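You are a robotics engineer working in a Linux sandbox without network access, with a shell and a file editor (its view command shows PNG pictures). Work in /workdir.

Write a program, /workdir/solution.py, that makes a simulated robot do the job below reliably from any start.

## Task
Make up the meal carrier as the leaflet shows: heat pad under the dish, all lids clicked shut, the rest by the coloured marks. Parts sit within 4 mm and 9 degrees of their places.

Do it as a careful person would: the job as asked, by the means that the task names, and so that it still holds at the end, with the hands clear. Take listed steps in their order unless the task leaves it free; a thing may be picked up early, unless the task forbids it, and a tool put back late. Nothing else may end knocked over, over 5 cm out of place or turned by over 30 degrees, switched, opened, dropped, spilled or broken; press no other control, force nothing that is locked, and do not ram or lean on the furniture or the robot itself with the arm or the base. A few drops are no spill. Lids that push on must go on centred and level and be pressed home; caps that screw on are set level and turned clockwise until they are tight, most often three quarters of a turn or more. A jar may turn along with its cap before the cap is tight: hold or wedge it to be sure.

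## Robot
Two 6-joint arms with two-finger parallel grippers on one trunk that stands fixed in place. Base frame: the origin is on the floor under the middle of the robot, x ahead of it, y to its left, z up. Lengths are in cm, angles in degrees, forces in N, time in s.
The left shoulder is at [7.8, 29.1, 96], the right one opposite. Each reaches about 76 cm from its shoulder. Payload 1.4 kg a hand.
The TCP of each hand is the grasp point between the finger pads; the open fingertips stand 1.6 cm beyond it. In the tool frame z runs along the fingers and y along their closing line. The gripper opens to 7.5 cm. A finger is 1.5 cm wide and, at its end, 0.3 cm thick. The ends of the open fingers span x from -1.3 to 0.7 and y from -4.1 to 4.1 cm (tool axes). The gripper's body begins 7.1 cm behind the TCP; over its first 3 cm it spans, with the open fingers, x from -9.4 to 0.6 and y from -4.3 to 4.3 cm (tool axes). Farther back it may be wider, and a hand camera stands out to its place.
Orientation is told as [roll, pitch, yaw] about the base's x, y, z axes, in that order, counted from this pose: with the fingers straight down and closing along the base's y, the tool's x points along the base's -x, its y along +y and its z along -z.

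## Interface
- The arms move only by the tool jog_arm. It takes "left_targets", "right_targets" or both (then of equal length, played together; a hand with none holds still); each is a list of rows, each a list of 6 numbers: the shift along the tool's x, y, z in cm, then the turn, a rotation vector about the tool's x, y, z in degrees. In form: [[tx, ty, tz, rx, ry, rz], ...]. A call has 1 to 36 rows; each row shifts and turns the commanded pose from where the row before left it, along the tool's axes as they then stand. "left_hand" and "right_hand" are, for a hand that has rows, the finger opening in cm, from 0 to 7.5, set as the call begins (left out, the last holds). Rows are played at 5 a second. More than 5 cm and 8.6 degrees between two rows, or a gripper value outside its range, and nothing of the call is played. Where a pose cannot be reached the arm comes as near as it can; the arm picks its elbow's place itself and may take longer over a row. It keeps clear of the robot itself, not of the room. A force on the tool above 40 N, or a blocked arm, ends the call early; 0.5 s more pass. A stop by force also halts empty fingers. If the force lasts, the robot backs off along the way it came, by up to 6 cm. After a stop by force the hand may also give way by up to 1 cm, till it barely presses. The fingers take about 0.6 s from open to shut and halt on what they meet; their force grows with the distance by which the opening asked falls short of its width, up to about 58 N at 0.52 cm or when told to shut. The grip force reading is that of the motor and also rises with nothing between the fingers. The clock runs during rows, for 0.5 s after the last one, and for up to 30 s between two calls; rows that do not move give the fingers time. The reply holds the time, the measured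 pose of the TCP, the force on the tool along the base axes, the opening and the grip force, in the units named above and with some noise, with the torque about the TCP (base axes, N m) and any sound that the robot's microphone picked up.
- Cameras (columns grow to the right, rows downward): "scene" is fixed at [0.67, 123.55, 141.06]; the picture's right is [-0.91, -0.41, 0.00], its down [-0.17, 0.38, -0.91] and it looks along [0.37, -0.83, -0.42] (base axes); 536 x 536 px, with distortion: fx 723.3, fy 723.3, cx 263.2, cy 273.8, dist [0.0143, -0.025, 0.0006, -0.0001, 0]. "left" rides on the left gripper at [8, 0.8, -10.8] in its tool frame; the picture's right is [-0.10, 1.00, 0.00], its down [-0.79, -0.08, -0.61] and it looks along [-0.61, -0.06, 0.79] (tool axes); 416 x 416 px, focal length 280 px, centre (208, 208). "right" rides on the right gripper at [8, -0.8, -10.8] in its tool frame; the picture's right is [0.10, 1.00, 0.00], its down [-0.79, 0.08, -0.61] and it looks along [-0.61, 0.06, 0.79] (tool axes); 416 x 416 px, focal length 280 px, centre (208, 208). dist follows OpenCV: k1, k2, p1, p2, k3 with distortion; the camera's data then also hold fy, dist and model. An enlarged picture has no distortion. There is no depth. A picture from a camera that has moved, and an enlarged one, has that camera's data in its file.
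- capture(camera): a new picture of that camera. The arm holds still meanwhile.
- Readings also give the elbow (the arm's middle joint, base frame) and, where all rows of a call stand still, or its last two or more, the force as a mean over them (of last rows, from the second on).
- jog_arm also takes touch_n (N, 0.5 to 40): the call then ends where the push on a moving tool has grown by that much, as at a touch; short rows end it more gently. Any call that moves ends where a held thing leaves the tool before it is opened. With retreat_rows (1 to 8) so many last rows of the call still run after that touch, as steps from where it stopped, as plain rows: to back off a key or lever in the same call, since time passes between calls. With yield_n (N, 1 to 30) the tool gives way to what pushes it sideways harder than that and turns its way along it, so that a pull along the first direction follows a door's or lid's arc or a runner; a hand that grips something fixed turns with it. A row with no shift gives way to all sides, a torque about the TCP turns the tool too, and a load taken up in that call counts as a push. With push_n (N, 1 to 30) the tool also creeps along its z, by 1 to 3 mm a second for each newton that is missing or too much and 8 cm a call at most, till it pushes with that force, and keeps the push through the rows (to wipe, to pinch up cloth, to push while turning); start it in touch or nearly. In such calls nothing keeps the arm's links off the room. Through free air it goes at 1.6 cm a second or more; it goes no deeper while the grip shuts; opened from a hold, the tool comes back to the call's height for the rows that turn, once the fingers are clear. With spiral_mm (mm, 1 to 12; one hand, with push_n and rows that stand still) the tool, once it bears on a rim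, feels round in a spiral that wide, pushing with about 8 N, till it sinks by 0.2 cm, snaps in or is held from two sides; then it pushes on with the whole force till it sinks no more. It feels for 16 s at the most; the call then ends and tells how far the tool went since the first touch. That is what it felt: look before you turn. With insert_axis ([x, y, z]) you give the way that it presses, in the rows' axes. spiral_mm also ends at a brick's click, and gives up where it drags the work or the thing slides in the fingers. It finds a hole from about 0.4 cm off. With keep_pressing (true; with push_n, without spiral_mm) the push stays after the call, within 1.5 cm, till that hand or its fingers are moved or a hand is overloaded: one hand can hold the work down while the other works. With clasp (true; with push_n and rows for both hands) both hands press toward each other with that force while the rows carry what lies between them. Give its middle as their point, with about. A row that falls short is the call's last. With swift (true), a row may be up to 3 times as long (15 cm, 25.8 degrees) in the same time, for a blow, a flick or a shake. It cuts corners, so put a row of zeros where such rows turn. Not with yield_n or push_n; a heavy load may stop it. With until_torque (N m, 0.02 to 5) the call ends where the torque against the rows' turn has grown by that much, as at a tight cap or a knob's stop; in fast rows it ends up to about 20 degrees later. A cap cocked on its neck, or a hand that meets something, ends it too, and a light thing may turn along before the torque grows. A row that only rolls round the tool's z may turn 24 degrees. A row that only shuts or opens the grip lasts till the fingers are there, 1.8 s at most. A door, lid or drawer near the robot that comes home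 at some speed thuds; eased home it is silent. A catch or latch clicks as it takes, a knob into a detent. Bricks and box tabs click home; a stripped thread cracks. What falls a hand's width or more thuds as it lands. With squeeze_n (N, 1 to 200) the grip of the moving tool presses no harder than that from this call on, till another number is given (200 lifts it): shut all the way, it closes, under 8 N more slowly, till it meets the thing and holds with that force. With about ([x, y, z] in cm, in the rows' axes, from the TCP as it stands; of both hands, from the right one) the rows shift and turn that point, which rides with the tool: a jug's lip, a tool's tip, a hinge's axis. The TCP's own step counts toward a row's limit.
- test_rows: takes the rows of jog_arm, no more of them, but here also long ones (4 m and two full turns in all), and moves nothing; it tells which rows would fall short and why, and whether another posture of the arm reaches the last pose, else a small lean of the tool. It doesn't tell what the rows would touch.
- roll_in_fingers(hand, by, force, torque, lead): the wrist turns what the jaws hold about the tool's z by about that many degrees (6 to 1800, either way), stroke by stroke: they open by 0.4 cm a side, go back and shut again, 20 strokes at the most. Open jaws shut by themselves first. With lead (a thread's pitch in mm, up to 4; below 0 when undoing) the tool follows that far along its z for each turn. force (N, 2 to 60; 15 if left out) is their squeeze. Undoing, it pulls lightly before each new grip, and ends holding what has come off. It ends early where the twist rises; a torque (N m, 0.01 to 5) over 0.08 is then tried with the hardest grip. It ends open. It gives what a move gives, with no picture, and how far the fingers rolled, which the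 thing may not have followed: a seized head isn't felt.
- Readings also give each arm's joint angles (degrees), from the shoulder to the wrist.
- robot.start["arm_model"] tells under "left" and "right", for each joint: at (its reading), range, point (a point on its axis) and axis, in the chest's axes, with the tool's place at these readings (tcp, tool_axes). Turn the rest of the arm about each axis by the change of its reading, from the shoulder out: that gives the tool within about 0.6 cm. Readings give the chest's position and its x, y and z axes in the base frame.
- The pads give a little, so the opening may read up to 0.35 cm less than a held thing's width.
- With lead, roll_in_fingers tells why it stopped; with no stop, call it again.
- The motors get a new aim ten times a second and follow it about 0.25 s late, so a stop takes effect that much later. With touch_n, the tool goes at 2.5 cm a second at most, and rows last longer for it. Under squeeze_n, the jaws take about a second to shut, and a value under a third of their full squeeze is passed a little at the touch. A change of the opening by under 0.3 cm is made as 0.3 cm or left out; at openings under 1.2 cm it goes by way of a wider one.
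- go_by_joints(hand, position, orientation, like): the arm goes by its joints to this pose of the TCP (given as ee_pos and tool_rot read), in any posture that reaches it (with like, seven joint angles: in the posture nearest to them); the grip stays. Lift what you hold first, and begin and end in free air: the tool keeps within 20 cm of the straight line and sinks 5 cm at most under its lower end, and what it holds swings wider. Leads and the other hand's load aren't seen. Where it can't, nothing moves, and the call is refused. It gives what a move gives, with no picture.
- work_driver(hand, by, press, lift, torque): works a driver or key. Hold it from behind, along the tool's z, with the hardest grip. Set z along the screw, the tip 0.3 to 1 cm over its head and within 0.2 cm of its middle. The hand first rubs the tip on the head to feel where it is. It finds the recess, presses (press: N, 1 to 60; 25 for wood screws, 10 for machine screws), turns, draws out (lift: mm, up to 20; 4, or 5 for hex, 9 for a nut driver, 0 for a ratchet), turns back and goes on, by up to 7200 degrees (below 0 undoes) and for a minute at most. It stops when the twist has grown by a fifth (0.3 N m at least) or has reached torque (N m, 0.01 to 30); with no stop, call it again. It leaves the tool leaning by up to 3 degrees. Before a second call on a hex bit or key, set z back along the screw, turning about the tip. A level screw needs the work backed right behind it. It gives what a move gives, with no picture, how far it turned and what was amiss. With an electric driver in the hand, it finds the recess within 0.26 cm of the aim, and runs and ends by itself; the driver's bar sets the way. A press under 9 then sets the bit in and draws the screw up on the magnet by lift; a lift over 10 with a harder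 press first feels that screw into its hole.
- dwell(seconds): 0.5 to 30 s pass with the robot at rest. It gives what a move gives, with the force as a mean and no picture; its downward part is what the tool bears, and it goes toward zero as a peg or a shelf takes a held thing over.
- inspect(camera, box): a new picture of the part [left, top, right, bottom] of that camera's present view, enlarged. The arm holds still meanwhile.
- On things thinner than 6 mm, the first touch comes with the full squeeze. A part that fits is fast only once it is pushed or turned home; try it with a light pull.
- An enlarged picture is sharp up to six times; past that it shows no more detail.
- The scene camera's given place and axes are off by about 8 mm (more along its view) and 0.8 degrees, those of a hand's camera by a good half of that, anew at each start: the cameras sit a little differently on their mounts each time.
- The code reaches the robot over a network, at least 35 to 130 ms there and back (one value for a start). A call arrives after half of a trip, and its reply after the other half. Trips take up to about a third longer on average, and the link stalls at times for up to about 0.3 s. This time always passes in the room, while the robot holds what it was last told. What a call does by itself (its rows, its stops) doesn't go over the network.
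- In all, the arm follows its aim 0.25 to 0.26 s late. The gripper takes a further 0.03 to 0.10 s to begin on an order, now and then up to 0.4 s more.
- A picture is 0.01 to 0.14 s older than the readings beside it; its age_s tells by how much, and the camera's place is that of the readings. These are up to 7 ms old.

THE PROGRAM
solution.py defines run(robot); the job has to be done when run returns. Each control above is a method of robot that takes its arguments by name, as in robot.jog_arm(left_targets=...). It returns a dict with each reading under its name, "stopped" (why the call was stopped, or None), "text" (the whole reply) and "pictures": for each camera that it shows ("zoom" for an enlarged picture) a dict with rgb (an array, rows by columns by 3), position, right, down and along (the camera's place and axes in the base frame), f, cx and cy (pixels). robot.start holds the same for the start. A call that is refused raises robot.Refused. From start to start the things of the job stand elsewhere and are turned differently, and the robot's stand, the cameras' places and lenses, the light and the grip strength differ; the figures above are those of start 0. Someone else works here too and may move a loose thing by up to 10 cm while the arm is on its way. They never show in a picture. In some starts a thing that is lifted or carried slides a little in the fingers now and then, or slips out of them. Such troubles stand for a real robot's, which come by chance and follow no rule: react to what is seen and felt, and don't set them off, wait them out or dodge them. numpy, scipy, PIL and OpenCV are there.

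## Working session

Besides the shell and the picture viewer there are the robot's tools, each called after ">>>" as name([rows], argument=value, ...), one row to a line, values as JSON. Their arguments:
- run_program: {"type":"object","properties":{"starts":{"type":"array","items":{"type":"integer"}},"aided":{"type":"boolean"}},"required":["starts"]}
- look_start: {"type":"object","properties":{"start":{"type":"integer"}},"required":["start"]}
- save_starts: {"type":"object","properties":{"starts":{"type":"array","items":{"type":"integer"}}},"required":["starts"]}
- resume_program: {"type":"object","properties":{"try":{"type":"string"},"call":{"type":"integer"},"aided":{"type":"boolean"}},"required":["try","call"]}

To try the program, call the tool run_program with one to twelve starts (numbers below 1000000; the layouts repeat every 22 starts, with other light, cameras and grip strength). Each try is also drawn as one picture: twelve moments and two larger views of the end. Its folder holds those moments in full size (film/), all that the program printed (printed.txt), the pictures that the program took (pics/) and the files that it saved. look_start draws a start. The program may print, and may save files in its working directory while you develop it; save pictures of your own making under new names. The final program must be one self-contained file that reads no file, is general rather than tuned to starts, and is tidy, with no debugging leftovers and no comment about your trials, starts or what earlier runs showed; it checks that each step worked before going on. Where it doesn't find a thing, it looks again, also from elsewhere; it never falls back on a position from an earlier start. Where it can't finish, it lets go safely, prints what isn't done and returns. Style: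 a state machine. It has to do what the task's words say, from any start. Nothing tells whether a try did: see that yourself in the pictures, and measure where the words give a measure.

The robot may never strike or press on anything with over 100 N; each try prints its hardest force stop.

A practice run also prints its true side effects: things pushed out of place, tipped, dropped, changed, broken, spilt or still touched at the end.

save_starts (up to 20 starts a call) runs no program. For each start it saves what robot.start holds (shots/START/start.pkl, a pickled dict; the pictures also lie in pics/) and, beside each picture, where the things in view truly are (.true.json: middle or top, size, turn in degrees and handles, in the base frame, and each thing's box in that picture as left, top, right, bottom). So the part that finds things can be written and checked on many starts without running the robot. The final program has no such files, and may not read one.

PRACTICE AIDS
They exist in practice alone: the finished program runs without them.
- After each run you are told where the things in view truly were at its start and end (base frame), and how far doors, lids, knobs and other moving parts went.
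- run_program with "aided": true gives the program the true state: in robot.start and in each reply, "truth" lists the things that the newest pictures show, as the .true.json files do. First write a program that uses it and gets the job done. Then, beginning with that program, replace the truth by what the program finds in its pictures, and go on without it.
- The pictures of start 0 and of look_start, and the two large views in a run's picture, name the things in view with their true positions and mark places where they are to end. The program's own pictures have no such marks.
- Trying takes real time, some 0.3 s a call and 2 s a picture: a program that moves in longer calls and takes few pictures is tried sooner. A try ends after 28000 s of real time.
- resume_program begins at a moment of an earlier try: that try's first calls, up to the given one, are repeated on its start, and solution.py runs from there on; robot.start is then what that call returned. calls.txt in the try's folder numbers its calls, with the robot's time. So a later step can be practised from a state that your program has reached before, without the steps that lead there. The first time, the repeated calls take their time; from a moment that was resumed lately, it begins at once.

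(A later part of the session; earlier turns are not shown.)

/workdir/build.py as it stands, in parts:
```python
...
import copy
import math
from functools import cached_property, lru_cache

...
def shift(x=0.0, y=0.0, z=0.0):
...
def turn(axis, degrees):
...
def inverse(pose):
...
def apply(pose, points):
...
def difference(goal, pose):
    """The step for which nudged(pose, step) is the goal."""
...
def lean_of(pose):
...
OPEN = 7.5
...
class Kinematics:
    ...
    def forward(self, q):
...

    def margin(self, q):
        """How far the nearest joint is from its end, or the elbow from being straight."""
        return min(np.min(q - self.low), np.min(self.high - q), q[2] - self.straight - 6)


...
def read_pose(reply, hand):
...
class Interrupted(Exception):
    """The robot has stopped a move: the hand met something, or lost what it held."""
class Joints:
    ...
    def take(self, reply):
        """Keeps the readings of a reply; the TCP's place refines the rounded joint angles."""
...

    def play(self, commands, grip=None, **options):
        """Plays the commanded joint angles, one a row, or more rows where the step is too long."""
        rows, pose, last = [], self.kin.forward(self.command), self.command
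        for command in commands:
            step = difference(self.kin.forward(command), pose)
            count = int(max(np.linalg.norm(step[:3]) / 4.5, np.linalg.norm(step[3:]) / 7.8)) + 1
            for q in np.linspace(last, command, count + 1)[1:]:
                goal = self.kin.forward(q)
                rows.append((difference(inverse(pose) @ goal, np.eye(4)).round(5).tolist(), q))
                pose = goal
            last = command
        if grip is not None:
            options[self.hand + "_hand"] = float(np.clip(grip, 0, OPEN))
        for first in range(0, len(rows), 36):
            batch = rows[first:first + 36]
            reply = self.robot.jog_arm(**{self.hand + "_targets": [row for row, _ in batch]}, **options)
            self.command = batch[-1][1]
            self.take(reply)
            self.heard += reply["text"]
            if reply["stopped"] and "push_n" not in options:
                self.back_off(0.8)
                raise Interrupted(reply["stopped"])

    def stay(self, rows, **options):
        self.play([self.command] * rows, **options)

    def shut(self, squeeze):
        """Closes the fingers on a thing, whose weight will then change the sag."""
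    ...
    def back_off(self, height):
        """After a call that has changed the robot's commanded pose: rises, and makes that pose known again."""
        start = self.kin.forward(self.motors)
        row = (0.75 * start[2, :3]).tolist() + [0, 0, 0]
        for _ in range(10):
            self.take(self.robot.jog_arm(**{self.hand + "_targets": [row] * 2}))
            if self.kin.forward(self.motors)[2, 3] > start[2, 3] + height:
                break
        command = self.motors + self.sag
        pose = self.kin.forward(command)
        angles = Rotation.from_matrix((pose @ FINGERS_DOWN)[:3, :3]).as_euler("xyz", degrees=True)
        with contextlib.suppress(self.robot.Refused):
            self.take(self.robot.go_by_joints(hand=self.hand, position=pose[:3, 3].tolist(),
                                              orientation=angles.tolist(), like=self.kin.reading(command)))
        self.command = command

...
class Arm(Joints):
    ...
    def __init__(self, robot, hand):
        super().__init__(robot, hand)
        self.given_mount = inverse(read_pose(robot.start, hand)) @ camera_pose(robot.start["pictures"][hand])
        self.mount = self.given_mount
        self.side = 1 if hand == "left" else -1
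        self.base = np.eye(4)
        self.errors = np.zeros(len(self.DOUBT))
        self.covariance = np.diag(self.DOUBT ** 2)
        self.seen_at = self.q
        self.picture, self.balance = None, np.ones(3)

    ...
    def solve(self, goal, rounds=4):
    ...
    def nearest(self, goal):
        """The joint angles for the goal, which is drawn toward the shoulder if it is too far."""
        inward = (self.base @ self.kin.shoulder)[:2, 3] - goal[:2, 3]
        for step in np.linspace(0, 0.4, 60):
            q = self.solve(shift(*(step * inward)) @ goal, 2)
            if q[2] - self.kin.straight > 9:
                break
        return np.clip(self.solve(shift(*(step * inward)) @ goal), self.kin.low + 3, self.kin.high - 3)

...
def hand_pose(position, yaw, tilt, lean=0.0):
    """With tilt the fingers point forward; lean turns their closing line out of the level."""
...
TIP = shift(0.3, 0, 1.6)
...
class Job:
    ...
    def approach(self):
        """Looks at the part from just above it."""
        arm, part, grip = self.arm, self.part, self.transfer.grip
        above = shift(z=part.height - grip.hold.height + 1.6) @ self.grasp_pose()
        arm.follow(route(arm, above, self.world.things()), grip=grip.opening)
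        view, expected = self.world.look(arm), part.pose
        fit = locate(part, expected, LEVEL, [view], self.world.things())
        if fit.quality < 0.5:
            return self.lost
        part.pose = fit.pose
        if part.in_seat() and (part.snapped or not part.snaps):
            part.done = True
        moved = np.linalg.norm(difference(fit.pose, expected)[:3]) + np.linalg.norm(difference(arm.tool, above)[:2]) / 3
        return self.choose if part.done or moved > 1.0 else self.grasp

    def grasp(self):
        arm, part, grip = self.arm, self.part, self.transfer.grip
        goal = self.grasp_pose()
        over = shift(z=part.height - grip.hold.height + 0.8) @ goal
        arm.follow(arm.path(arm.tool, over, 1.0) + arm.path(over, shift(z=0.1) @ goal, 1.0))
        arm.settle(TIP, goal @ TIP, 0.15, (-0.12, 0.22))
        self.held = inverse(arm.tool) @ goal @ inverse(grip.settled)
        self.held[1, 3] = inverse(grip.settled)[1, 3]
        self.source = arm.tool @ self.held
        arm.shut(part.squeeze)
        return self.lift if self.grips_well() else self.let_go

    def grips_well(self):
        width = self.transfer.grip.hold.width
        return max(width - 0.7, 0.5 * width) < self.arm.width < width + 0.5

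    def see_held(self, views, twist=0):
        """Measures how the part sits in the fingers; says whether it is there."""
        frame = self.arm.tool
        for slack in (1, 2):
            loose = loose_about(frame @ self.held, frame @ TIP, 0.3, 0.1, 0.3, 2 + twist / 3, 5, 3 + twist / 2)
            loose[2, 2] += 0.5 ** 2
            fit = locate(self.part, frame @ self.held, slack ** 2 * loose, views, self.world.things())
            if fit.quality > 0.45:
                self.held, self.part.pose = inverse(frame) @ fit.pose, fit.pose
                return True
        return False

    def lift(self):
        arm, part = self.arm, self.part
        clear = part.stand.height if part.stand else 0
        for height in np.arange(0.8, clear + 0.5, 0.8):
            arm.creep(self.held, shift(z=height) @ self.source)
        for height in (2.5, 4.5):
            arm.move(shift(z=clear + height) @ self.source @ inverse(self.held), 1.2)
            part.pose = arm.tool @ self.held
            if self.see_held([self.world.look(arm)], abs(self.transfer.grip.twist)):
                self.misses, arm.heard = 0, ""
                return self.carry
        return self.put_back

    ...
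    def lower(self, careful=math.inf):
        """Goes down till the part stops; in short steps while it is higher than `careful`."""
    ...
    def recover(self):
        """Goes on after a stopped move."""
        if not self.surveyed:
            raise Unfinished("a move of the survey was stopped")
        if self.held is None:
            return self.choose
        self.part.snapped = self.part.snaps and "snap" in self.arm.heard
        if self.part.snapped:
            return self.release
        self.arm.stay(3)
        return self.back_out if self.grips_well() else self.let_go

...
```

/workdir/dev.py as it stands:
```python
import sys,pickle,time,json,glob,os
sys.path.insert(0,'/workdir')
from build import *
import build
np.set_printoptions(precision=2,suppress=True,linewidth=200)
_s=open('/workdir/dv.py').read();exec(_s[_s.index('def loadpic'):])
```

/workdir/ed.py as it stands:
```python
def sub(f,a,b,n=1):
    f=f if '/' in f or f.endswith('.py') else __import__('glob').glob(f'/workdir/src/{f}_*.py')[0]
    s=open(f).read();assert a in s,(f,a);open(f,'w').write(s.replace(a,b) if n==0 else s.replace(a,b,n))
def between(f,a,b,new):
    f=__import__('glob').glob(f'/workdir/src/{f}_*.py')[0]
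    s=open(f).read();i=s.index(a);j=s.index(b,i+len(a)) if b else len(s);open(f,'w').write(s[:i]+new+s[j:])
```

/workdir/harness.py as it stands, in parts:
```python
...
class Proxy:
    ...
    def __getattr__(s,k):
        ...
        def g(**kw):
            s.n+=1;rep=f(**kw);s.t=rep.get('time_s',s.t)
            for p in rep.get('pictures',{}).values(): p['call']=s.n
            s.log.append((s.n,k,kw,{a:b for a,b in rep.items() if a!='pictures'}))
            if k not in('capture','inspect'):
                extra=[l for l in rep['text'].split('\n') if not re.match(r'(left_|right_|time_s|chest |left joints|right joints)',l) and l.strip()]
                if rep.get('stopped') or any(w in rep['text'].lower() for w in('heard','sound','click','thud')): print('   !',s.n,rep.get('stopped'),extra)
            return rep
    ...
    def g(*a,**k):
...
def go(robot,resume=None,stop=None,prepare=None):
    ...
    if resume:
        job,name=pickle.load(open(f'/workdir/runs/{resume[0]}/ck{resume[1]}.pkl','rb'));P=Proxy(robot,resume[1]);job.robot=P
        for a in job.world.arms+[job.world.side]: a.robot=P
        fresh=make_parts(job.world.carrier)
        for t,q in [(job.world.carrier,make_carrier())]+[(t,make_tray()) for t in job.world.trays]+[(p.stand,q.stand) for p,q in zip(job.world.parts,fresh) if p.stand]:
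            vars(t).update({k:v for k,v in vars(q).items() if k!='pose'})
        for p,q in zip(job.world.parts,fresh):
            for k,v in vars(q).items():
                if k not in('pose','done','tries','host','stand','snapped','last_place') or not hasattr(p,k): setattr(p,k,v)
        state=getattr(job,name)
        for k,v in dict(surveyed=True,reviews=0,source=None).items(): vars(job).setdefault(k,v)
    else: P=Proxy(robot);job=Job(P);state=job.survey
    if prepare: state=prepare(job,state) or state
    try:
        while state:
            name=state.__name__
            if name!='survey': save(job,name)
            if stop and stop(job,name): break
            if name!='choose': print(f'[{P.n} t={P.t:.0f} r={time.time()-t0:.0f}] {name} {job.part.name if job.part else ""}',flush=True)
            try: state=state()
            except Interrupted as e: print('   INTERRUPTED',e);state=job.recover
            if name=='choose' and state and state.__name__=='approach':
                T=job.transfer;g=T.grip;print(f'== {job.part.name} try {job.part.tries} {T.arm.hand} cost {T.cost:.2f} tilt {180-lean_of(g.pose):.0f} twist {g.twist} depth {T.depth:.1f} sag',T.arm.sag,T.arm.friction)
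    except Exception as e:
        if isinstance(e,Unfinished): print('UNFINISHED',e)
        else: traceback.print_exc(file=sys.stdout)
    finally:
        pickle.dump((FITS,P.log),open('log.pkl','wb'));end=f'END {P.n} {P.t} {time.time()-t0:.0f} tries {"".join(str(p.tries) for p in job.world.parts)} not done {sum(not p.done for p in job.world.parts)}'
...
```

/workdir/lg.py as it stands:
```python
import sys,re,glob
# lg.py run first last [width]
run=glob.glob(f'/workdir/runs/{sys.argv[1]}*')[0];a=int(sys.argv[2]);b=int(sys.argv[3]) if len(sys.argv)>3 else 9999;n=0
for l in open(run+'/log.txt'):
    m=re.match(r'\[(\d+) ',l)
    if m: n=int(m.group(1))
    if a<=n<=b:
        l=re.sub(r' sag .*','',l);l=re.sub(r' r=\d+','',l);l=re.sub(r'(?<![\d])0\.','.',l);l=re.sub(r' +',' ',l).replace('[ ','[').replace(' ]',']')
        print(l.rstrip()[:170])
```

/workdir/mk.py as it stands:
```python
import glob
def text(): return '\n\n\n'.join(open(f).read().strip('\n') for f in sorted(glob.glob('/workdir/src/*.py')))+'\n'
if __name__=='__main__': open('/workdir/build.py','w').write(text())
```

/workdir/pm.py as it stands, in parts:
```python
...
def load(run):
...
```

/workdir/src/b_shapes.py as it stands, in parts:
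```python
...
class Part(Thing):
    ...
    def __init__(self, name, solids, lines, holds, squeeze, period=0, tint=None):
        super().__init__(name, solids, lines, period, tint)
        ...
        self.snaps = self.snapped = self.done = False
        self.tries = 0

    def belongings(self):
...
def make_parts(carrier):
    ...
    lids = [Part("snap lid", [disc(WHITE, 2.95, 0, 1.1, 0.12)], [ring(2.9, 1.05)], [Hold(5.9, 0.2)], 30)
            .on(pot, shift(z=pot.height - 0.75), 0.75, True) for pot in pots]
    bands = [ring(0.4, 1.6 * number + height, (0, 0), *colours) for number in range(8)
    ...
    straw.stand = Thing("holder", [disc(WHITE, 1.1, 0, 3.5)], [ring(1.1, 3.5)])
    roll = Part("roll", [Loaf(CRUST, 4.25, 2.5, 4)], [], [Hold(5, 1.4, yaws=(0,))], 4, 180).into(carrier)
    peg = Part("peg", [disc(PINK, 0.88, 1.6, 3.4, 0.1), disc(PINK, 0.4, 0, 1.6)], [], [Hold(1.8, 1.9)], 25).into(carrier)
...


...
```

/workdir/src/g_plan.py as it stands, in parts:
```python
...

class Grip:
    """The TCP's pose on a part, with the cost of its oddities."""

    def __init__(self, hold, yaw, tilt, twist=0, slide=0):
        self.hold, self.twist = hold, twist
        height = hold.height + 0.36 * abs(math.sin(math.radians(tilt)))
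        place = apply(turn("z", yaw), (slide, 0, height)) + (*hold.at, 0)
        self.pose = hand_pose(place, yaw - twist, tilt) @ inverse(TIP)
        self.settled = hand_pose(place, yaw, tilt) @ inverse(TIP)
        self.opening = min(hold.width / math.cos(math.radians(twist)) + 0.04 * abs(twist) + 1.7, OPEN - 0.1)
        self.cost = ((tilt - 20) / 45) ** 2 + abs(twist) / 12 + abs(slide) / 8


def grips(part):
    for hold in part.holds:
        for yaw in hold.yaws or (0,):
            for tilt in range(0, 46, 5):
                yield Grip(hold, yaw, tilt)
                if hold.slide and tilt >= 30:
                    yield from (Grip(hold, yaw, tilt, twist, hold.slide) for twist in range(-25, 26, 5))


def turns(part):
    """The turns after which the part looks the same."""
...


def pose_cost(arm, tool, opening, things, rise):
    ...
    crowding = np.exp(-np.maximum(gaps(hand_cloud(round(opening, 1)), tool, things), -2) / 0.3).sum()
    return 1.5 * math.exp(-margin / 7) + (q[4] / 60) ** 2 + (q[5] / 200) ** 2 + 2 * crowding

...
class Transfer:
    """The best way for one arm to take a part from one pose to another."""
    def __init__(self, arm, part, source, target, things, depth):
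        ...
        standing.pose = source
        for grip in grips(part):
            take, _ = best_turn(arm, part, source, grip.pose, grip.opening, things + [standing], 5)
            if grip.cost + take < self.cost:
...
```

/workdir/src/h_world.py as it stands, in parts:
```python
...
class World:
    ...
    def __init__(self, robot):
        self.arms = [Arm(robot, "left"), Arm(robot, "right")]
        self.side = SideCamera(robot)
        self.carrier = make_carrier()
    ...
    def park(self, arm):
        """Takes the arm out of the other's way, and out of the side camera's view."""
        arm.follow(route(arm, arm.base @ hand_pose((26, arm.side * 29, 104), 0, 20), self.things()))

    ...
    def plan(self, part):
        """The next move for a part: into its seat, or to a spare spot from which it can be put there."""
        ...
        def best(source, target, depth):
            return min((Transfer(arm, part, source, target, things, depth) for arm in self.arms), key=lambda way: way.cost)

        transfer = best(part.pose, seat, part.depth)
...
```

```bash
cd /workdir; cat > e.py <<'E'
from ed import *
between('e','    def play(','    def stay(','''    def rows_to(self, start, goal):
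        """Rows from one command to another, each with the command at its end."""
        row = difference(inverse(self.kin.forward(start)) @ self.kin.forward(goal), np.eye(4))
        if np.linalg.norm(row[:3]) < 4.8 and np.linalg.norm(row[3:]) < 8.3:
            return [(row.round(5).tolist(), goal)]
        return self.rows_to(start, (start + goal) / 2) + self.rows_to((start + goal) / 2, goal)

    def play(self, commands, grip=None, **options):
        """Plays the commanded joint angles, one a row, or more rows where the step is too long."""
        commands = [self.command] + [self.kin.limited(command, 0.5) for command in commands]
        rows = [row for start, goal in zip(commands, commands[1:]) for row in self.rows_to(start, goal)]
        if grip is not None:
            options[self.hand + "_hand"] = float(np.clip(grip, 0, OPEN))
        for first in range(0, len(rows), 36):
            batch = rows[first:first + 36]
            reply = self.robot.jog_arm(**{self.hand + "_targets": [row for row, _ in batch]}, **options)
            self.command = batch[-1][1]
            self.take(reply)
            self.heard += reply["text"]
            if reply["stopped"] or "out of reach" in reply["text"]:
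                self.back_off(0.8 if reply["stopped"] else 0)
                raise Interrupted(reply["stopped"] or "a pose was out of reach")

''')
sub('e','''        for _ in range(10):
            self.take(self.robot.jog_arm(**{self.hand + "_targets": [row] * 2}))
            if self.kin.forward(self.motors)[2, 3] > start[2, 3] + height:
                break
        command = self.motors + self.sag
''','''        for _ in range(10):
            if self.kin.forward(self.motors)[2, 3] >= start[2, 3] + height:
                break
            self.take(self.robot.jog_arm(**{self.hand + "_targets": [row] * 2}))
        command = self.kin.limited(self.motors + self.sag, 0.5)
''')
sub('d','''    def margin(self''','''    def limited(self, q, room):
        low = np.maximum(self.low, np.where(np.arange(6) == 2, self.straight + 2, -math.inf))
        return np.clip(q, low + room, self.high - room)

    def margin(self''')
sub('f','np.clip(self.solve(shift(*(step * inward)) @ goal), self.kin.low + 3, self.kin.high - 3)','self.kin.limited(self.solve(shift(*(step * inward)) @ goal), 3)')
sub('f','''        self.base = np.eye(4)
''','''        self.base = np.eye(4)
        start = read_pose(robot.start, hand)
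        self.rest = start if self.side * start[1, 3] > 35 else hand_pose((26, self.side * 29, 104), 0, 20)
        self.partner = None
''')
sub('h','arm.base @ hand_pose((26, arm.side * 29, 104), 0, 20)','arm.base @ arm.rest')
sub('h','''        self.side = SideCamera''','''        self.arms[0].partner, self.arms[1].partner = self.arms[::-1]
        self.side = SideCamera''')
between('g','class Grip:','def turns(','''class Grip:
    """The TCP's pose on a part, with the cost of its oddities. A twist turns the part as the fingers shut."""

    def __init__(self, hold, yaw, tilt, twist=0, lean=0, slide=0):
        self.hold, self.twist, self.lean = hold, twist, lean
        height = hold.height + 0.36 * math.sin(math.radians(tilt)) + 0.015 * abs(lean)
        place = apply(turn("z", yaw), (slide, 0, height)) + (*hold.at, 0)
        self.pose = hand_pose(place, yaw - twist, tilt, lean) @ inverse(TIP)
        self.settled = hand_pose(place, yaw, tilt, lean) @ inverse(TIP)
        self.opening = min(hold.width / math.cos(math.radians(twist)) + 0.04 * abs(twist) + 1.7, OPEN - 0.1)
        self.cost = ((tilt - 20) / 45) ** 2 + (twist / 12) ** 2 + abs(lean) / 10 + abs(slide) / 8


def grips(part):
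    for hold in part.holds:
        for yaw, tilt in itertools.product(hold.yaws or (0,), range(0, 46, 5)):
            yield Grip(hold, yaw, tilt)
            if hold.slide and tilt >= 20:
                for twist, lean in itertools.product(range(-25, 26, 5), (-8, 0, 8)):
                    yield Grip(hold, yaw, tilt, twist, lean, hold.slide)


''')
sub('a','import math\n','import itertools\nimport math\n')
sub('g','''    return 1.5 * math.exp(-margin / 7) + (q[4] / 60) ** 2''','''    crowding += math.exp((16 - np.linalg.norm((tool - arm.base @ arm.partner.rest)[:2, 3])) / 2.5)
    return 1.5 * math.exp(-margin / 7) + (q[4] / 60) ** 2''')
sub('g','        for grip in grips(part):\n','        for grip in sorted(grips(part), key=lambda grip: grip.cost):\n            if grip.cost > self.cost:\n                break\n')
sub('h','''            return min((Transfer(arm, part, source, target, things, depth) for arm in self.arms), key=lambda way: way.cost)
''','''            ways = [Transfer(arm, part, source, target, things, depth) for arm in self.arms]
            return min(ways, key=lambda way: way.cost + 1.5 * part.stops.count(way.arm.hand))
''')
sub('b','''        self.tries = 0
''','''        self.tries, self.stops = 0, []
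''')
sub('i','''        if self.held is None:
            return self.choose
''','''        if self.part:
            self.part.stops.append(self.arm.hand)
        if self.held is None:
            return self.choose
''')
sub('i','max(width - 0.7, 0.5 * width) < self.arm.width','0.7 * width - 0.05 < self.arm.width')
sub('i','def see_held(self, views, twist=0):','def see_held(self, views, twist=0, lean=0):')
sub('i','2 + twist / 3, 5','2 + twist / 3 + lean / 2, 5')
sub('i','abs(self.transfer.grip.twist)):','abs(grip.twist), abs(grip.lean)):')
sub('i','''        arm, part = self.arm, self.part
        clear =''','''        arm, part, grip = self.arm, self.part, self.transfer.grip
        clear =''')
sub('i','''        self.held[1, 3] = inverse(grip.settled)[1, 3]
''','''        self.held[1, 3] = inverse(grip.settled)[1, 3]
''')
sub('b','yaws=(0,))], 4, 180)','yaws=(0,))], 3, 180)')
sub('b','shift(z=pot.height - 0.75), 0.75','shift(z=pot.height - 0.7), 0.7')
sub('harness.py',"'snapped','last_place')","'snapped','last_place','stops')")
sub('harness.py',"twist {g.twist}","twist {g.twist} lean {g.lean}")
sub('harness.py',"if rep.get('stopped') or any(w in rep['text'].lower() for w in('heard','sound','click','thud'))","if rep.get('stopped') or extra")
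E
python3 e.py; python3 mk.py; cat > p2.py <<'E'
from dev import *
import harness
def loadjob(run,ck=None):
    if ck is None: ck=min(int(f.split('ck')[-1][:-4]) for f in glob.glob(f'runs/{run}/ck*.pkl'))
    job,name=pickle.load(open(f'runs/{run}/ck{ck}.pkl','rb'));w=job.world
    if not hasattr(w.arms[0],'rest'):
        w.arms[0].partner,w.arms[1].partner=w.arms[::-1];w.arms[0].rest=hand_pose((26,29,104),0,20);w.arms[1].rest=hand_pose((28,{'1':-40,'2':-43}.get(run[-1],-45),98),0,0)
        for p in w.parts: p.stops=[]
    return job
if __name__=='__main__':
  for run in sys.argv[1:]:
    w=loadjob(run).world;out=[]
    for p in w.parts:
        while not p.done:
            t=time.time();T=w.plan(p);g=T.grip;p.pose=T.target;p.done=T.depth>0
            out.append(f"{p.name[:7]} {T.arm.hand[0]}{T.cost:.1f}/{180-lean_of(g.pose):.0f}"+(f' tw{g.twist} ln{g.lean} {time.time()-t:.0f}s' if g.twist or g.lean else '')+('' if p.done else '>'))
    print(run,', '.join(out))
E
python3 p2.py 024_start0 024_start3 & python3 p2.py 024_start1 024_start2; wait
```

```text
024_start1 heat pa l7.5/35 tw10 ln0 0s, dish l0.4/20, dish li l1.5/10, cup r0.3/35, custard l0.5/25, pea pot r0.2/25>, pea pot l0.5/20, soup po l0.7/35, cup lid r1.7/35, snap li r3.3/45, snap li l1.8/25, snap li l1.5/20, straw r0.6/45, jam r1.5/30, butter l1.5/35, roll l1.8/30, peg r1.1/25, pepper r0.5/25, salt r0.7/30, spoon l1.6/15, fork l2.4/10
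024_start2 heat pa l9.2/35 tw15 ln0 0s, dish l0.4/20, dish li l1.6/10, cup r0.2/35, custard l0.6/35, pea pot r0.1/20>, pea pot l0.5/25, soup po l2.9/45, cup lid r1.6/35, snap li r2.7/40, snap li l2.2/40, snap li l1.6/25, straw r0.5/45, jam r1.6/30, butter r1.6/25, roll l1.7/25, peg r1.1/30, pepper r0.5/30, salt r0.6/30, spoon l1.6/15, fork l2.5/10
024_start0 heat pa l12.2/41 tw15 ln-8 0s, dish l0.4/20, dish li l1.9/15, cup r0.2/35, custard r0.8/40, pea pot r0.1/20>, pea pot l0.6/30, soup po r0.1/20>, soup po l0.6/25, cup lid r2.2/35, snap li r2.4/40, snap li l2.5/45, snap li l1.4/35, straw r0.5/45, jam r1.7/30, butter r1.6/30, roll l1.8/30, peg r1.1/30, pepper r0.6/30, salt r0.6/30, spoon l1.6/15, fork l2.1/10
024_start3 heat pa l10.7/36 tw10 ln-8 0s, dish l0.4/20, dish li l1.6/10, cup r0.2/35, custard r0.8/40, pea pot r0.1/20>, pea pot l0.6/30, soup po r0.1/20>, soup po l0.5/25, cup lid r2.1/35, snap li r2.2/40, snap li l2.3/45, snap li l1.5/35, straw r0.5/45, jam r1.7/30, butter r1.6/30, roll l1.7/30, peg r1.1/30, pepper r0.5/30, salt r0.6/30, spoon l1.6/15, fork l2.3/10
```

>>> run_program(starts=[22,4,5,6,7,8])

```text
start 22: the program ran to its end; ended at 1031 s after 551 calls; force stops 0; side effects: none; picture: runs/025_start22/film.png
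truly, at the start (base frame, cm): meal carrier middle [51.8, 5.4, 77.8], turned -91.0 degrees; heat pad middle [64.5, 34.6, 77.2], turned -88.0 degrees; dinner dish middle [43.8, 33.9, 78.7], turned -88.0 degrees; finger roll middle [62.3, 46.9, 78.4], turned -88.0 degrees; easy grip fork middle [46.7, 48.7, 77.4], turned 2.0 degrees; easy grip spoon middle [46.9, 43.5, 77.4], turned 2.0 degrees; soup pot middle [48.9, -27.6, 78.9], turned -91.0 degrees; pea pot middle [48.8, -35.9, 78.9], turned -91.0 degrees; custard pot middle [49.0, -19.3, 78.9], turned -91.0 degrees; feeding cup middle [57.1, -36.0, 80.4], turned -91.0 degrees; drinking straw middle [64.5, -36.8, 83.1], turned -91.0 degrees; butter portion middle [56.5, -18.7, 77.3], turned -91.0 degrees; jam portion middle [63.3, -18.8, 77.3], turned -91.0 degrees; little salt pot middle [60.4, -23.0, 78.6], turned -91.0 degrees; little pepper pot middle [64.6, -26.0, 78.6], turned -91.0 degrees; diet peg middle [64.6, -31.3, 78.3], turned -91.0 degrees
truly, at the end (base frame, cm): meal carrier middle [51.8, 5.4, 77.8], turned -91.0 degrees; dinner dish middle [51.0, 15.8, 80.5], turned -91.0 degrees; finger roll middle [62.3, 46.9, 78.4], turned -88.0 degrees; easy grip fork middle [46.7, 48.7, 77.4], turned 2.0 degrees; easy grip spoon middle [46.9, 43.5, 77.4], turned 2.0 degrees; soup pot middle [60.9, 18.7, 79.9], turned -36.0 degrees; pea pot middle [60.7, 10.5, 79.9], turned -42.0 degrees; custard pot middle [60.6, 2.3, 79.9], turned -77.0 degrees; feeding cup middle [60.5, -7.2, 81.0], turned -65.0 degrees; drinking straw middle [65.1, -36.5, 83.1], turned -93.0 degrees; butter portion middle [56.8, -18.5, 77.3], turned -90.0 degrees; jam portion middle [63.6, -18.5, 77.3], turned -90.0 degrees;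 little salt pot middle [60.7, -22.7, 78.6], turned -90.0 degrees; little pepper pot middle [65.0, -25.7, 78.6], turned -90.0 degrees; diet peg middle [65.1, -31.0, 78.3], turned -90.0 degrees; dish lid middle [51.0, 15.8, 83.6], turned 89.0 degrees
END 551 1031.1 1105 tries 11511221100000000000 not done 12 ['UNFINISHED the snap lid was not found']

start 4: the program ran to its end; ended at 1226 s after 664 calls; force stops 0; side effects: none; picture: runs/025_start4/film.png
truly, at the start (base frame, cm): meal carrier middle [48.2, 16.0, 77.8], turned -91.0 degrees; heat pad middle [60.3, 43.7, 77.2], turned -91.0 degrees; dinner dish middle [39.6, 44.1, 78.7], turned -91.0 degrees; finger roll middle [58.7, 56.1, 78.4], turned -91.0 degrees; easy grip fork middle [43.2, 58.8, 77.4], turned -1.0 degrees; easy grip spoon middle [43.2, 53.6, 77.4], turned -1.0 degrees; soup pot middle [45.4, -17.0, 78.9], turned -91.0 degrees; pea pot middle [45.3, -25.3, 78.9], turned -91.0 degrees; custard pot middle [45.5, -8.7, 78.9], turned -91.0 degrees; feeding cup middle [53.6, -25.4, 80.4], turned -91.0 degrees; drinking straw middle [61.0, -26.2, 83.1], turned -91.0 degrees; butter portion middle [53.0, -8.1, 77.3], turned -91.0 degrees; jam portion middle [59.8, -8.2, 77.3], turned -91.0 degrees; little salt pot middle [56.9, -12.3, 78.6], turned -91.0 degrees; little pepper pot middle [61.0, -15.4, 78.6], turned -91.0 degrees; diet peg middle [61.1, -20.7, 78.3], turned -91.0 degrees
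truly, at the end (base frame, cm): meal carrier middle [48.2, 16.0, 77.8], turned -91.0 degrees; dinner dish middle [47.5, 26.3, 80.5], turned -91.0 degrees; finger roll middle [47.4, 15.5, 80.4], turned -89.0 degrees; easy grip fork middle [38.4, 24.9, 79.8], turned -90.0 degrees; easy grip spoon middle [38.2, 7.3, 79.8], turned -90.0 degrees; soup pot middle [57.4, 29.4, 79.9], turned -36.0 degrees; pea pot middle [57.2, 21.2, 79.9], turned -33.0 degrees; custard pot middle [57.1, 13.0, 79.9], turned -72.0 degrees; feeding cup middle [57.0, 3.5, 81.0], turned -62.0 degrees; drinking straw middle [56.9, 3.5, 84.3], turned -69.0 degrees; butter portion middle [49.8, 7.7, 79.7], turned -95.0 degrees; jam portion middle [44.4, 7.9, 79.7], turned -91.0 degrees; little salt pot middle [51.0, 1.1, 80.2], turned -98.0 degrees; little pepper pot middle [47.3, 1.3, 80.2], turned -76.0 degrees; diet peg middle [43.3, 1.3, 79.7], turned -60.0 degrees; dish lid middle [47.5, 26.3, 83.6], turned 90.0 degrees
END 664 1225.5 1351 tries 11311211111111211111 not done 0 []

start 5: the program ran to its end; ended at 1225 s after 653 calls; force stops 0; side effects: none; picture: runs/025_start5/film.png
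truly, at the start (base frame, cm): meal carrier middle [48.2, 8.9, 77.8], turned -91.0 degrees; heat pad middle [60.3, 36.6, 77.2], turned -91.0 degrees; dinner dish middle [39.6, 37.0, 78.7], turned -91.0 degrees; finger roll middle [58.7, 49.0, 78.4], turned -91.0 degrees; easy grip fork middle [43.3, 51.7, 77.4], turned -1.0 degrees; easy grip spoon middle [43.2, 46.5, 77.4], turned -1.0 degrees; soup pot middle [45.4, -24.1, 78.9], turned -91.0 degrees; pea pot middle [45.3, -32.4, 78.9], turned -91.0 degrees; custard pot middle [45.5, -15.8, 78.9], turned -91.0 degrees; feeding cup middle [53.6, -32.5, 80.4], turned -91.0 degrees; drinking straw middle [61.0, -33.3, 83.1], turned -91.0 degrees; butter portion middle [53.0, -15.2, 77.3], turned -91.0 degrees; jam portion middle [59.8, -15.3, 77.3], turned -91.0 degrees; little salt pot middle [56.9, -19.4, 78.6], turned -91.0 degrees; little pepper pot middle [61.0, -22.5, 78.6], turned -91.0 degrees; diet peg middle [61.1, -27.8, 78.3], turned -91.0 degrees
truly, at the end (base frame, cm): meal carrier middle [48.3, 8.9, 77.8], turned -91.0 degrees; dinner dish middle [47.6, 19.1, 80.5], turned -91.0 degrees; finger roll middle [47.2, 8.4, 80.4], turned -90.0 degrees; easy grip fork middle [38.6, 17.7, 79.8], turned -91.0 degrees; easy grip spoon middle [38.5, 0.1, 79.8], turned -90.0 degrees; soup pot middle [57.3, 22.4, 79.9], turned -69.0 degrees; pea pot middle [57.2, 14.1, 79.9], turned -28.0 degrees; custard pot middle [57.2, 6.0, 79.9], turned -54.0 degrees; feeding cup middle [57.0, -3.6, 81.0], turned -56.0 degrees; drinking straw middle [57.0, -3.6, 84.2], turned -58.0 degrees; butter portion middle [50.0, 0.7, 79.7], turned -83.0 degrees; jam portion middle [44.4, 0.7, 79.7], turned -100.0 degrees;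 little salt pot middle [51.1, -5.8, 80.2], turned -105.0 degrees; little pepper pot middle [47.4, -5.8, 80.2], turned -64.0 degrees; diet peg middle [43.4, -5.8, 79.7], turned -65.0 degrees; dish lid middle [47.6, 19.1, 83.6], turned 90.0 degrees
END 653 1225.1 1336 tries 11111211111111311111 not done 0 []

start 6: the program ran to its end; ended at 1223 s after 644 calls; force stops 0; side effects: none; picture: runs/025_start6/film.png
truly, at the start (base frame, cm): meal carrier middle [51.8, 5.4, 77.8], turned -91.0 degrees; heat pad middle [63.8, 33.1, 77.2], turned -91.0 degrees; dinner dish middle [43.1, 33.5, 78.7], turned -91.0 degrees; finger roll middle [62.3, 45.5, 78.4], turned -91.0 degrees; easy grip fork middle [46.8, 48.2, 77.4], turned -1.0 degrees; easy grip spoon middle [46.7, 43.0, 77.4], turned -1.0 degrees; soup pot middle [48.9, -27.6, 78.9], turned -91.0 degrees; pea pot middle [48.8, -35.9, 78.9], turned -91.0 degrees; custard pot middle [49.0, -19.3, 78.9], turned -91.0 degrees; feeding cup middle [57.1, -36.0, 80.4], turned -91.0 degrees; drinking straw middle [64.5, -36.8, 83.1], turned -91.0 degrees; butter portion middle [56.5, -18.7, 77.3], turned -91.0 degrees; jam portion middle [63.3, -18.8, 77.3], turned -91.0 degrees; little salt pot middle [60.4, -23.0, 78.6], turned -91.0 degrees; little pepper pot middle [64.6, -26.0, 78.6], turned -91.0 degrees; diet peg middle [64.6, -31.3, 78.3], turned -91.0 degrees
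truly, at the end (base frame, cm): meal carrier middle [51.8, 5.4, 77.8], turned -91.0 degrees; dinner dish middle [51.0, 15.7, 80.5], turned -91.0 degrees; finger roll middle [50.8, 4.9, 80.4], turned -90.0 degrees; easy grip fork middle [42.1, 14.2, 79.8], turned -91.0 degrees; easy grip spoon middle [41.9, -3.3, 79.8], turned -91.0 degrees; soup pot middle [60.9, 18.7, 79.9], turned -29.0 degrees; pea pot middle [60.6, 10.4, 79.9], turned -52.0 degrees; custard pot middle [60.4, 2.4, 79.9], turned -83.0 degrees; feeding cup middle [60.5, -7.1, 81.0], turned -68.0 degrees; drinking straw middle [60.4, -7.2, 84.3], turned -64.0 degrees; butter portion middle [53.6, -2.8, 79.7], turned -103.0 degrees; jam portion middle [48.0, -2.7, 79.7], turned -99.0 degrees; little salt pot middle [54.7, -9.4, 80.2], turned -104.0 degrees; little pepper pot middle [50.8, -9.5, 80.2], turned -73.0 degrees; diet peg middle [46.9, -9.4, 79.7], turned -57.0 degrees; dish lid middle [51.0, 15.7, 83.6], turned 89.0 degrees
END 644 1222.6 1334 tries 11111221121111111111 not done 0 []

start 7: the program ran to its end; ended at 1198 s after 613 calls; force stops 0; side effects: none; picture: runs/025_start7/film.png
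truly, at the start (base frame, cm): meal carrier middle [48.2, 8.9, 77.8], turned -91.0 degrees; heat pad middle [60.3, 36.6, 77.2], turned -91.0 degrees; dinner dish middle [39.6, 37.0, 78.7], turned -91.0 degrees; finger roll middle [58.7, 49.0, 78.4], turned -91.0 degrees; easy grip fork middle [43.3, 51.7, 77.4], turned -1.0 degrees; easy grip spoon middle [43.2, 46.5, 77.4], turned -1.0 degrees; soup pot middle [45.4, -24.1, 78.9], turned -91.0 degrees; pea pot middle [45.3, -32.4, 78.9], turned -91.0 degrees; custard pot middle [45.5, -15.8, 78.9], turned -91.0 degrees; feeding cup middle [53.6, -32.5, 80.4], turned -91.0 degrees; drinking straw middle [61.0, -33.3, 83.1], turned -91.0 degrees; butter portion middle [53.0, -15.2, 77.3], turned -91.0 degrees; jam portion middle [59.8, -15.3, 77.3], turned -91.0 degrees; little salt pot middle [56.9, -19.4, 78.6], turned -91.0 degrees; little pepper pot middle [61.0, -22.5, 78.6], turned -91.0 degrees; diet peg middle [61.1, -27.8, 78.3], turned -91.0 degrees
truly, at the end (base frame, cm): meal carrier middle [48.2, 8.9, 77.8], turned -91.0 degrees; dinner dish middle [47.4, 19.1, 80.5], turned -91.0 degrees; finger roll middle [47.3, 8.0, 80.4], turned -90.0 degrees; easy grip fork middle [38.6, 17.7, 79.8], turned -90.0 degrees; easy grip spoon middle [38.6, 0.0, 79.8], turned -91.0 degrees; soup pot middle [57.3, 22.3, 79.9], turned -44.0 degrees; pea pot middle [57.2, 14.0, 79.9], turned -29.0 degrees; custard pot middle [56.9, 5.8, 79.9], turned -60.0 degrees; feeding cup middle [57.0, -3.6, 81.0], turned -66.0 degrees; drinking straw middle [56.9, -3.6, 84.2], turned -53.0 degrees; butter portion middle [50.0, 0.8, 79.7], turned -104.0 degrees; jam portion middle [44.4, 0.8, 79.7], turned -107.0 degrees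; little salt pot middle [51.0, -5.8, 80.2], turned -97.0 degrees; little pepper pot middle [47.2, -5.8, 80.2], turned -70.0 degrees; diet peg middle [43.3, -5.8, 79.7], turned -92.0 degrees; dish lid middle [47.4, 19.1, 83.6], turned 89.0 degrees
END 613 1198.2 1285 tries 11111221111111111111 not done 0 []

start 8: the program ran to its end; ended at 1178 s after 627 calls; force stops 0; side effects: none; picture: runs/025_start8/film.png
truly, at the start (base frame, cm): meal carrier middle [51.8, 5.4, 77.8], turned -91.0 degrees; heat pad middle [63.8, 33.1, 77.2], turned -91.0 degrees; dinner dish middle [43.1, 33.5, 78.7], turned -91.0 degrees; finger roll middle [62.3, 45.5, 78.4], turned -91.0 degrees; easy grip fork middle [46.8, 48.2, 77.4], turned -1.0 degrees; easy grip spoon middle [46.7, 43.0, 77.4], turned -1.0 degrees; soup pot middle [48.9, -27.6, 78.9], turned -91.0 degrees; pea pot middle [48.8, -35.9, 78.9], turned -91.0 degrees; custard pot middle [49.0, -19.3, 78.9], turned -91.0 degrees; feeding cup middle [57.1, -36.0, 80.4], turned -91.0 degrees; drinking straw middle [64.5, -36.8, 83.1], turned -91.0 degrees; butter portion middle [56.5, -18.7, 77.3], turned -91.0 degrees; jam portion middle [63.3, -18.8, 77.3], turned -91.0 degrees; little salt pot middle [60.4, -23.0, 78.6], turned -91.0 degrees; little pepper pot middle [64.6, -26.0, 78.6], turned -91.0 degrees; diet peg middle [64.6, -31.3, 78.3], turned -91.0 degrees
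truly, at the end (base frame, cm): meal carrier middle [51.8, 5.4, 77.8], turned -91.0 degrees; dinner dish middle [50.8, 15.7, 80.5], turned -91.0 degrees; finger roll middle [50.6, 5.0, 80.4], turned -90.0 degrees; easy grip fork middle [42.1, 14.3, 79.8], turned -91.0 degrees; easy grip spoon middle [42.0, -3.5, 79.8], turned -91.0 degrees; soup pot middle [60.8, 18.6, 79.9], turned -31.0 degrees; pea pot middle [60.8, 10.6, 79.9], turned -44.0 degrees; custard pot middle [60.6, 2.5, 79.9], turned -117.0 degrees; feeding cup middle [60.5, -7.1, 81.0], turned -60.0 degrees; drinking straw middle [60.4, -7.1, 84.3], turned -68.0 degrees; butter portion middle [53.6, -2.8, 79.7], turned -100.0 degrees; jam portion middle [48.0, -2.7, 79.7], turned -97.0 degrees; little salt pot middle [54.5, -9.4, 80.2], turned -100.0 degrees; little pepper pot middle [50.9, -9.3, 80.2], turned -67.0 degrees; diet peg middle [46.8, -9.3, 79.7], turned -53.0 degrees; dish lid middle [50.8, 15.7, 83.6], turned 90.0 degrees
END 627 1178.1 1304 tries 11112221111111111111 not done 0 []
```

```bash
cd /workdir; cp -r src src_v2; python3 -c "
import cv2;i=cv2.imread('runs/025_start6/film.png');print(i.shape);h=i.shape[0];cv2.imwrite('pics/m.png',i[int(h*.52):])"; python3 lg.py 025_start22 78 150 | grep -v "fit@.*carrier" | cut -c1-135; python3 lg.py 025_start22 375 | grep -v "fit@.*carrier" | cut -c1-170 | head -40
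```

```text
(1000, 1280, 3)
[78 t=166] insert heat pad
[79 t=168] release heat pad
 rise 2.90 -> [-.16 .04 2.5] F [8. 1. 1.] w 5.89
[81 t=172] check heat pad
 fit@82 heat pad 118/120 d [-.16 -.06 .02 .02 .27 -.19] at [-1.16 10.24 -2.98] lean .3
== dish try 1 left cost .41 tilt 20 twist 0 lean 0 depth 1.4
[83 t=172] approach dish
 fit@85 dish 143/175 d [-.07 .05 .04 .27 -.14 .1] at [-8.37 28.46 -3.06] lean .5
[85 t=179] grasp dish
 settle 0 calls [-.03 -.11 -.2] -> [.06 -.09 -.2 -.18 .66 -.03]
[88 t=184] lift dish
 fit@90 dish 106/123 d [-.07 .04 . .9 -.05 .25] at [-8.95 28.46 -.94] lean 1.4
[90 t=186] carry dish
[91 t=191] aim dish
 fit@92 dish 224/275 d [.02 .02 -.03 -.17 .12 -.02] at [-1.36 10.68 1.39] lean 1.5
 settle 3 calls [.36 -.38 -1.39] -> [.03 .01 -.53 .17 .21 .08]
[96 t=196] insert dish
 creep from [-.16 .02 .8] to [-.16 .02 .1] z -1.11 F [-6. 2. -3.]
 creep from [-.16 .02 .59] to [-.05 -.01 .38] z -1.32 F [-. -. -1.]
[99 t=202] release dish
 rise 3.35 -> [.04 -.03 3.7] F [2. 1. 1.] w 1.19
[101 t=205] check dish
 fit@102 dish 255/290 d [-.01 -.06 .01 .17 .08 .11] at [-1.01 10.24 -1.39] lean .2
== dish lid try 1 left cost 1.85 tilt 15 twist 0 lean 0 depth .7
[103 t=205] approach dish lid
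 fit@105 dish lid 146/172 d [-.47 .17 -.02 .18 -.01 -2.53] at [2.5 29.25 -3.17] lean .3
[105 t=211] grasp dish lid
 settle 1 calls [-.11 -.12 -.42] -> [.03 .01 -.08 .4 -.13 -.13]
[109 t=218] lift dish lid
 fit@111 dish lid 106/120 d [-.01 -.12 -. .25 -.24 .05] at [2.23 29.17 -1.01] lean .6
[111 t=220] carry dish lid
[113 t=232] aim dish lid
 fit@114 dish lid 187/250 d [-.04 -.03 -.04 -.63 -1.07 .13] at [-.87 10.29 4.76] lean .9
 fit@114 dish 100/109 d [-.01 .03 .01 -.14 -.11 -.02] at [-1.02 10.27 -1.37] lean .0
 settle 5 calls [-.15 -.01 -1.58] -> [. .02 -.56 -.58 .33 -.05]
[120 t=240] insert dish lid
 creep from [. -.03 .8] to [.16 -.01 .64] z 3.00 F [1. -. 1.]
 creep from [.16 -.01 .8] to [.15 -.07 .73] z 2.93 F [4. -1. 3.]
[125 t=249] press dish lid
[128 t=262] release dish lid
 rise 3.23 -> [-.04 . 2.92] F [2. -1. -.] w 2.15
[130 t=265] check dish lid
 fit@131 dish lid 179/357 d [.06 -.18 .26 1.27 -.48 -.12] at [-.96 10.09 2.76] lean 1.4
 fit@131 dish lid 259/357 d [-.12 -.13 -.02 1.28 -.25 -.3] at [-.95 10.16 2.85] lean 2.8
== dish lid try 2 left cost 1.81 tilt 20 twist 0 lean 0 depth .7
[132 t=265] approach dish lid
 fit@134 dish lid 124/166 d [-. . -. .12 .02 .] at [-.95 10.16 2.85] lean 2.9
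[134 t=268] grasp dish lid
 settle 0 calls [-.13 -.03 -.07] -> [-.11 -.03 -.07 .02 .28 .09]
[137 t=273] lift dish lid
 fit@139 dish lid 93/116 d [-.04 .03 .01 .23 1.21 -.25] at [-1.06 10.28 4.99] lean 3.4
[139 t=276] carry dish lid
[140 t=278] aim dish lid
 fit@141 dish lid 177/244 d [-.02 .07 -.01 -.26 -1.38 .23] at [-1.06 10.24 4.93] lean 1.3
 fit@141 dish 120/135 d [.1 .07 . -.04 -.08 -.34] at [-.92 10.35 -1.37] lean .1
 settle 9 calls [.13 .1 -1.75] -> [-.04 .01 -.44 .58 -.04 -.01]
[381 t=697] insert soup pot
[384 t=702] release soup pot
 rise 4.10 -> [.03 .05 4.08] F [2. 1. -1.] w 5.92
[386 t=706] check soup pot
 fit@387 soup pot 184/246 d [-.01 -.05 -.04 -.22 .11 -.54] at [-3.81 -8.25 -.04] lean .3
 fit@387 soup pot 186/245 d [.02 -.05 -.04 -.44 .09 1.29] at [-3.81 -8.25 -.05] lean .4
== soup pot try 2 left cost .56 tilt 30 twist 0 lean 0 depth 2.2
[389 t=713] approach soup pot
 fit@391 soup pot 89/123 d [-.03 .06 .04 . .03 -1.91] at [-3.84 -8.18 -.] lean .3
[391 t=718] grasp soup pot
 settle 1 calls [.15 .12 -.24] -> [. -.04 -.01 -.37 .16 -.96]
[395 t=725] lift soup pot
 fit@397 soup pot 74/83 d [.02 -.03 -.06 -.22 -.59 -.48] at [-4.14 -8. 2.06] lean .4
[397 t=728] carry soup pot
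[398 t=733] aim soup pot
 fit@399 soup pot 105/126 d [-.04 .01 .02 .15 .1 .04] at [8.52 13.4 1.07] lean 1.1
 settle 3 calls [.28 .1 -1.07] -> [.05 -.02 -.43 -.2 -.45 -.58]
[403 t=738] insert soup pot
 creep from [-.16 .05 .8] to [.1 -.01 .25] z -.91 F [-1. . -1.]
 creep from [.1 -.01 .8] to [-.02 .02 .17] z -1.54 F [-1. . -1.]
 creep from [-.02 .02 .96] to [.06 . .2] z -2.30 F [-6. . -1.]
[408 t=747] release soup pot
 rise 4.10 -> [-.09 . 3.82] F [-2. . -1.] w 5.94
[410 t=751] check soup pot
 fit@411 soup pot 108/179 d [.1 .01 -.03 -.27 -.19 -.1] at [8.9 13.51 -2.23] lean .3
 fit@411 soup pot 123/181 d [.13 -.09 .03 -.56 -.4 -.67] at [8.99 13.41 -2.27] lean .5
== cup lid try 1 right cost 2.18 tilt 35 twist 0 lean 0 depth .8
[413 t=757] approach cup lid
 fit@415 cup lid 149/166 d [-.12 .02 .09 -.02 -.04 -.99] at [5.82 -33.02 -3.15] lean .1
[415 t=762] grasp cup lid
 settle 1 calls [.03 .2 -.34] -> [.07 .02 -.02 . .12 -.88]
[419 t=769] lift cup lid
 fit@421 cup lid 109/124 d [-.09 -.02 .1 -.27 .44 .01] at [5.92 -32.98 -.39] lean .3
[421 t=771] carry cup lid
[422 t=777] aim cup lid
 fit@423 cup lid 168/211 d [.17 .09 -.06 .07 -.31 .88] at [8.89 -12.7 6.73] lean .2
 fit@423 cup 118/143 d [-.01 .01 -. .01 .04 -.28] at [8.71 -12.5 -2.6] lean .2
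 settle 4 calls [-.2 .19 -1.33] -> [-.04 -. -.46 -.15 .23 .28]
[428 t=784] insert cup lid
 creep from [.04 -.04 .8] to [.1 -.03 .27] z 4.83 F [2. 1. 1.]
```

View /workdir/pics/m.png

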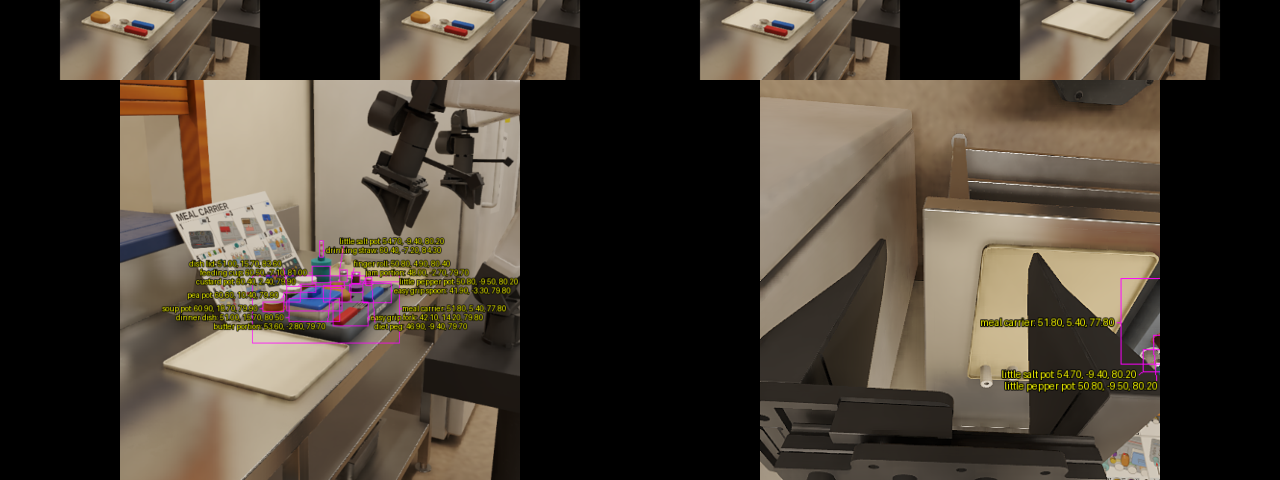

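```bash
cd /workdir; python3 lg.py 025_start22 141 215 | grep -v "fit@.*carrier" | grep "==\|insert\|press\|creep\|!\|check\|tamp\|back_out" | cut -c1-110;  python3 lg.py 025_start22 436 | grep -v "fit@.*carrier" | cut -c1-170 | head -40; ls runs/025_start6/pics | tail -14 | tr '\n' ' '; ls pics | head -50 | tr '\n' ' '
```

```text
[151 t=292] insert dish lid
 creep from [.51 -.08 .8] to [.52 -.1 .81] z 3.16 F [-2. . 1.]
[155 t=299] back_out dish lid
[160 t=306] insert dish lid
 creep from [.14 -.04 .8] to [.15 -.04 .67] z 3.00 F [12. -3. 4.]
[164 t=314] press dish lid
[169 t=330] check dish lid
== dish lid try 3 left cost 1.83 tilt 20 twist 0 lean 0 depth .7
[185 t=350] insert dish lid
 creep from [.01 .02 .8] to [.05 .01 .75] z 3.06 F [-1. 1. 2.]
[189 t=357] back_out dish lid
[196 t=367] insert dish lid
 creep from [.13 -.01 .8] to [.18 -.02 .68] z 3.01 F [1. -2. 2.]
[200 t=374] press dish lid
[205 t=390] check dish lid
== dish lid try 4 left cost 1.84 tilt 20 twist 0 lean 0 depth .7
[436 t=801] check cup lid
 fit@437 cup lid 253/333 d [.23 .07 .02 -. .02 .42] at [8.92 -12.43 4.67] lean .1
== snap lid try 1 right cost 2.29 tilt 40 twist 0 lean 0 depth .7
[438 t=801] approach snap lid
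 fit@440 snap lid 108/120 d [-.12 -.11 .09 -.28 -.22 -1.13] at [-10.83 -41.47 -3.15] lean .4
[440 t=806] grasp snap lid
 settle 6 calls [-.05 .02 .16] -> [.05 .06 .1 .18 -.32 .85]
[449 t=819] lift snap lid
 fit@451 snap lid 63/77 d [.22 -.13 .16 -.03 -.12 .21] at [-10.63 -41.71 -.23] lean .9
[451 t=821] carry snap lid
[453 t=831] aim snap lid
 fit@454 snap lid 135/161 d [.3 .09 -.1 -.05 -1.87 .11] at [8.78 -2.92 2.44] lean 1.1
 fit@454 custard pot 13/18 d [-.01 -.03 . .01 .01 -.] at [8.87 -2.86 -2.25] lean .2
 settle 12 calls [.07 .05 .31] -> [-.26 -.2 -1.06 -.05 -1.29 .78]
[467 t=849] insert snap lid
 creep from [1.56 .57 .71] to [.64 .19 .61] z 2.36 F [4. 4. 3.]
[471 t=856] press snap lid
[474 t=870] release snap lid
 rise 2.70 -> [-1.11 -.75 .39] F [10. 7. -2.] w 6.84
[476 t=873] check snap lid
 fit@477 snap lid 73/167 d [1.06 .08 .19 .08 -.38 .38] at [9.91 -2.78 2.24] lean .6
 fit@477 snap lid 80/189 d [.85 .47 .07 -1.6 1.97 -.1] at [10.57 -2.32 2.29] lean 4.1
[478 t=873] lost snap lid
[478 t=873] find snap lid
UNFINISHED the snap lid was not found
END 551 1031.1 1105 tries 11511221100000000000 not done 12
684_zoom.json 684_zoom.png 686_left.json 686_left.png 688_left.json 688_left.png 690_left.json 690_left.png 693_right.json 693_right.png 695_right.json 695_right.png 697_right.json 697_right.png a.png b.png c.png m.png m1.png z.png 
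```

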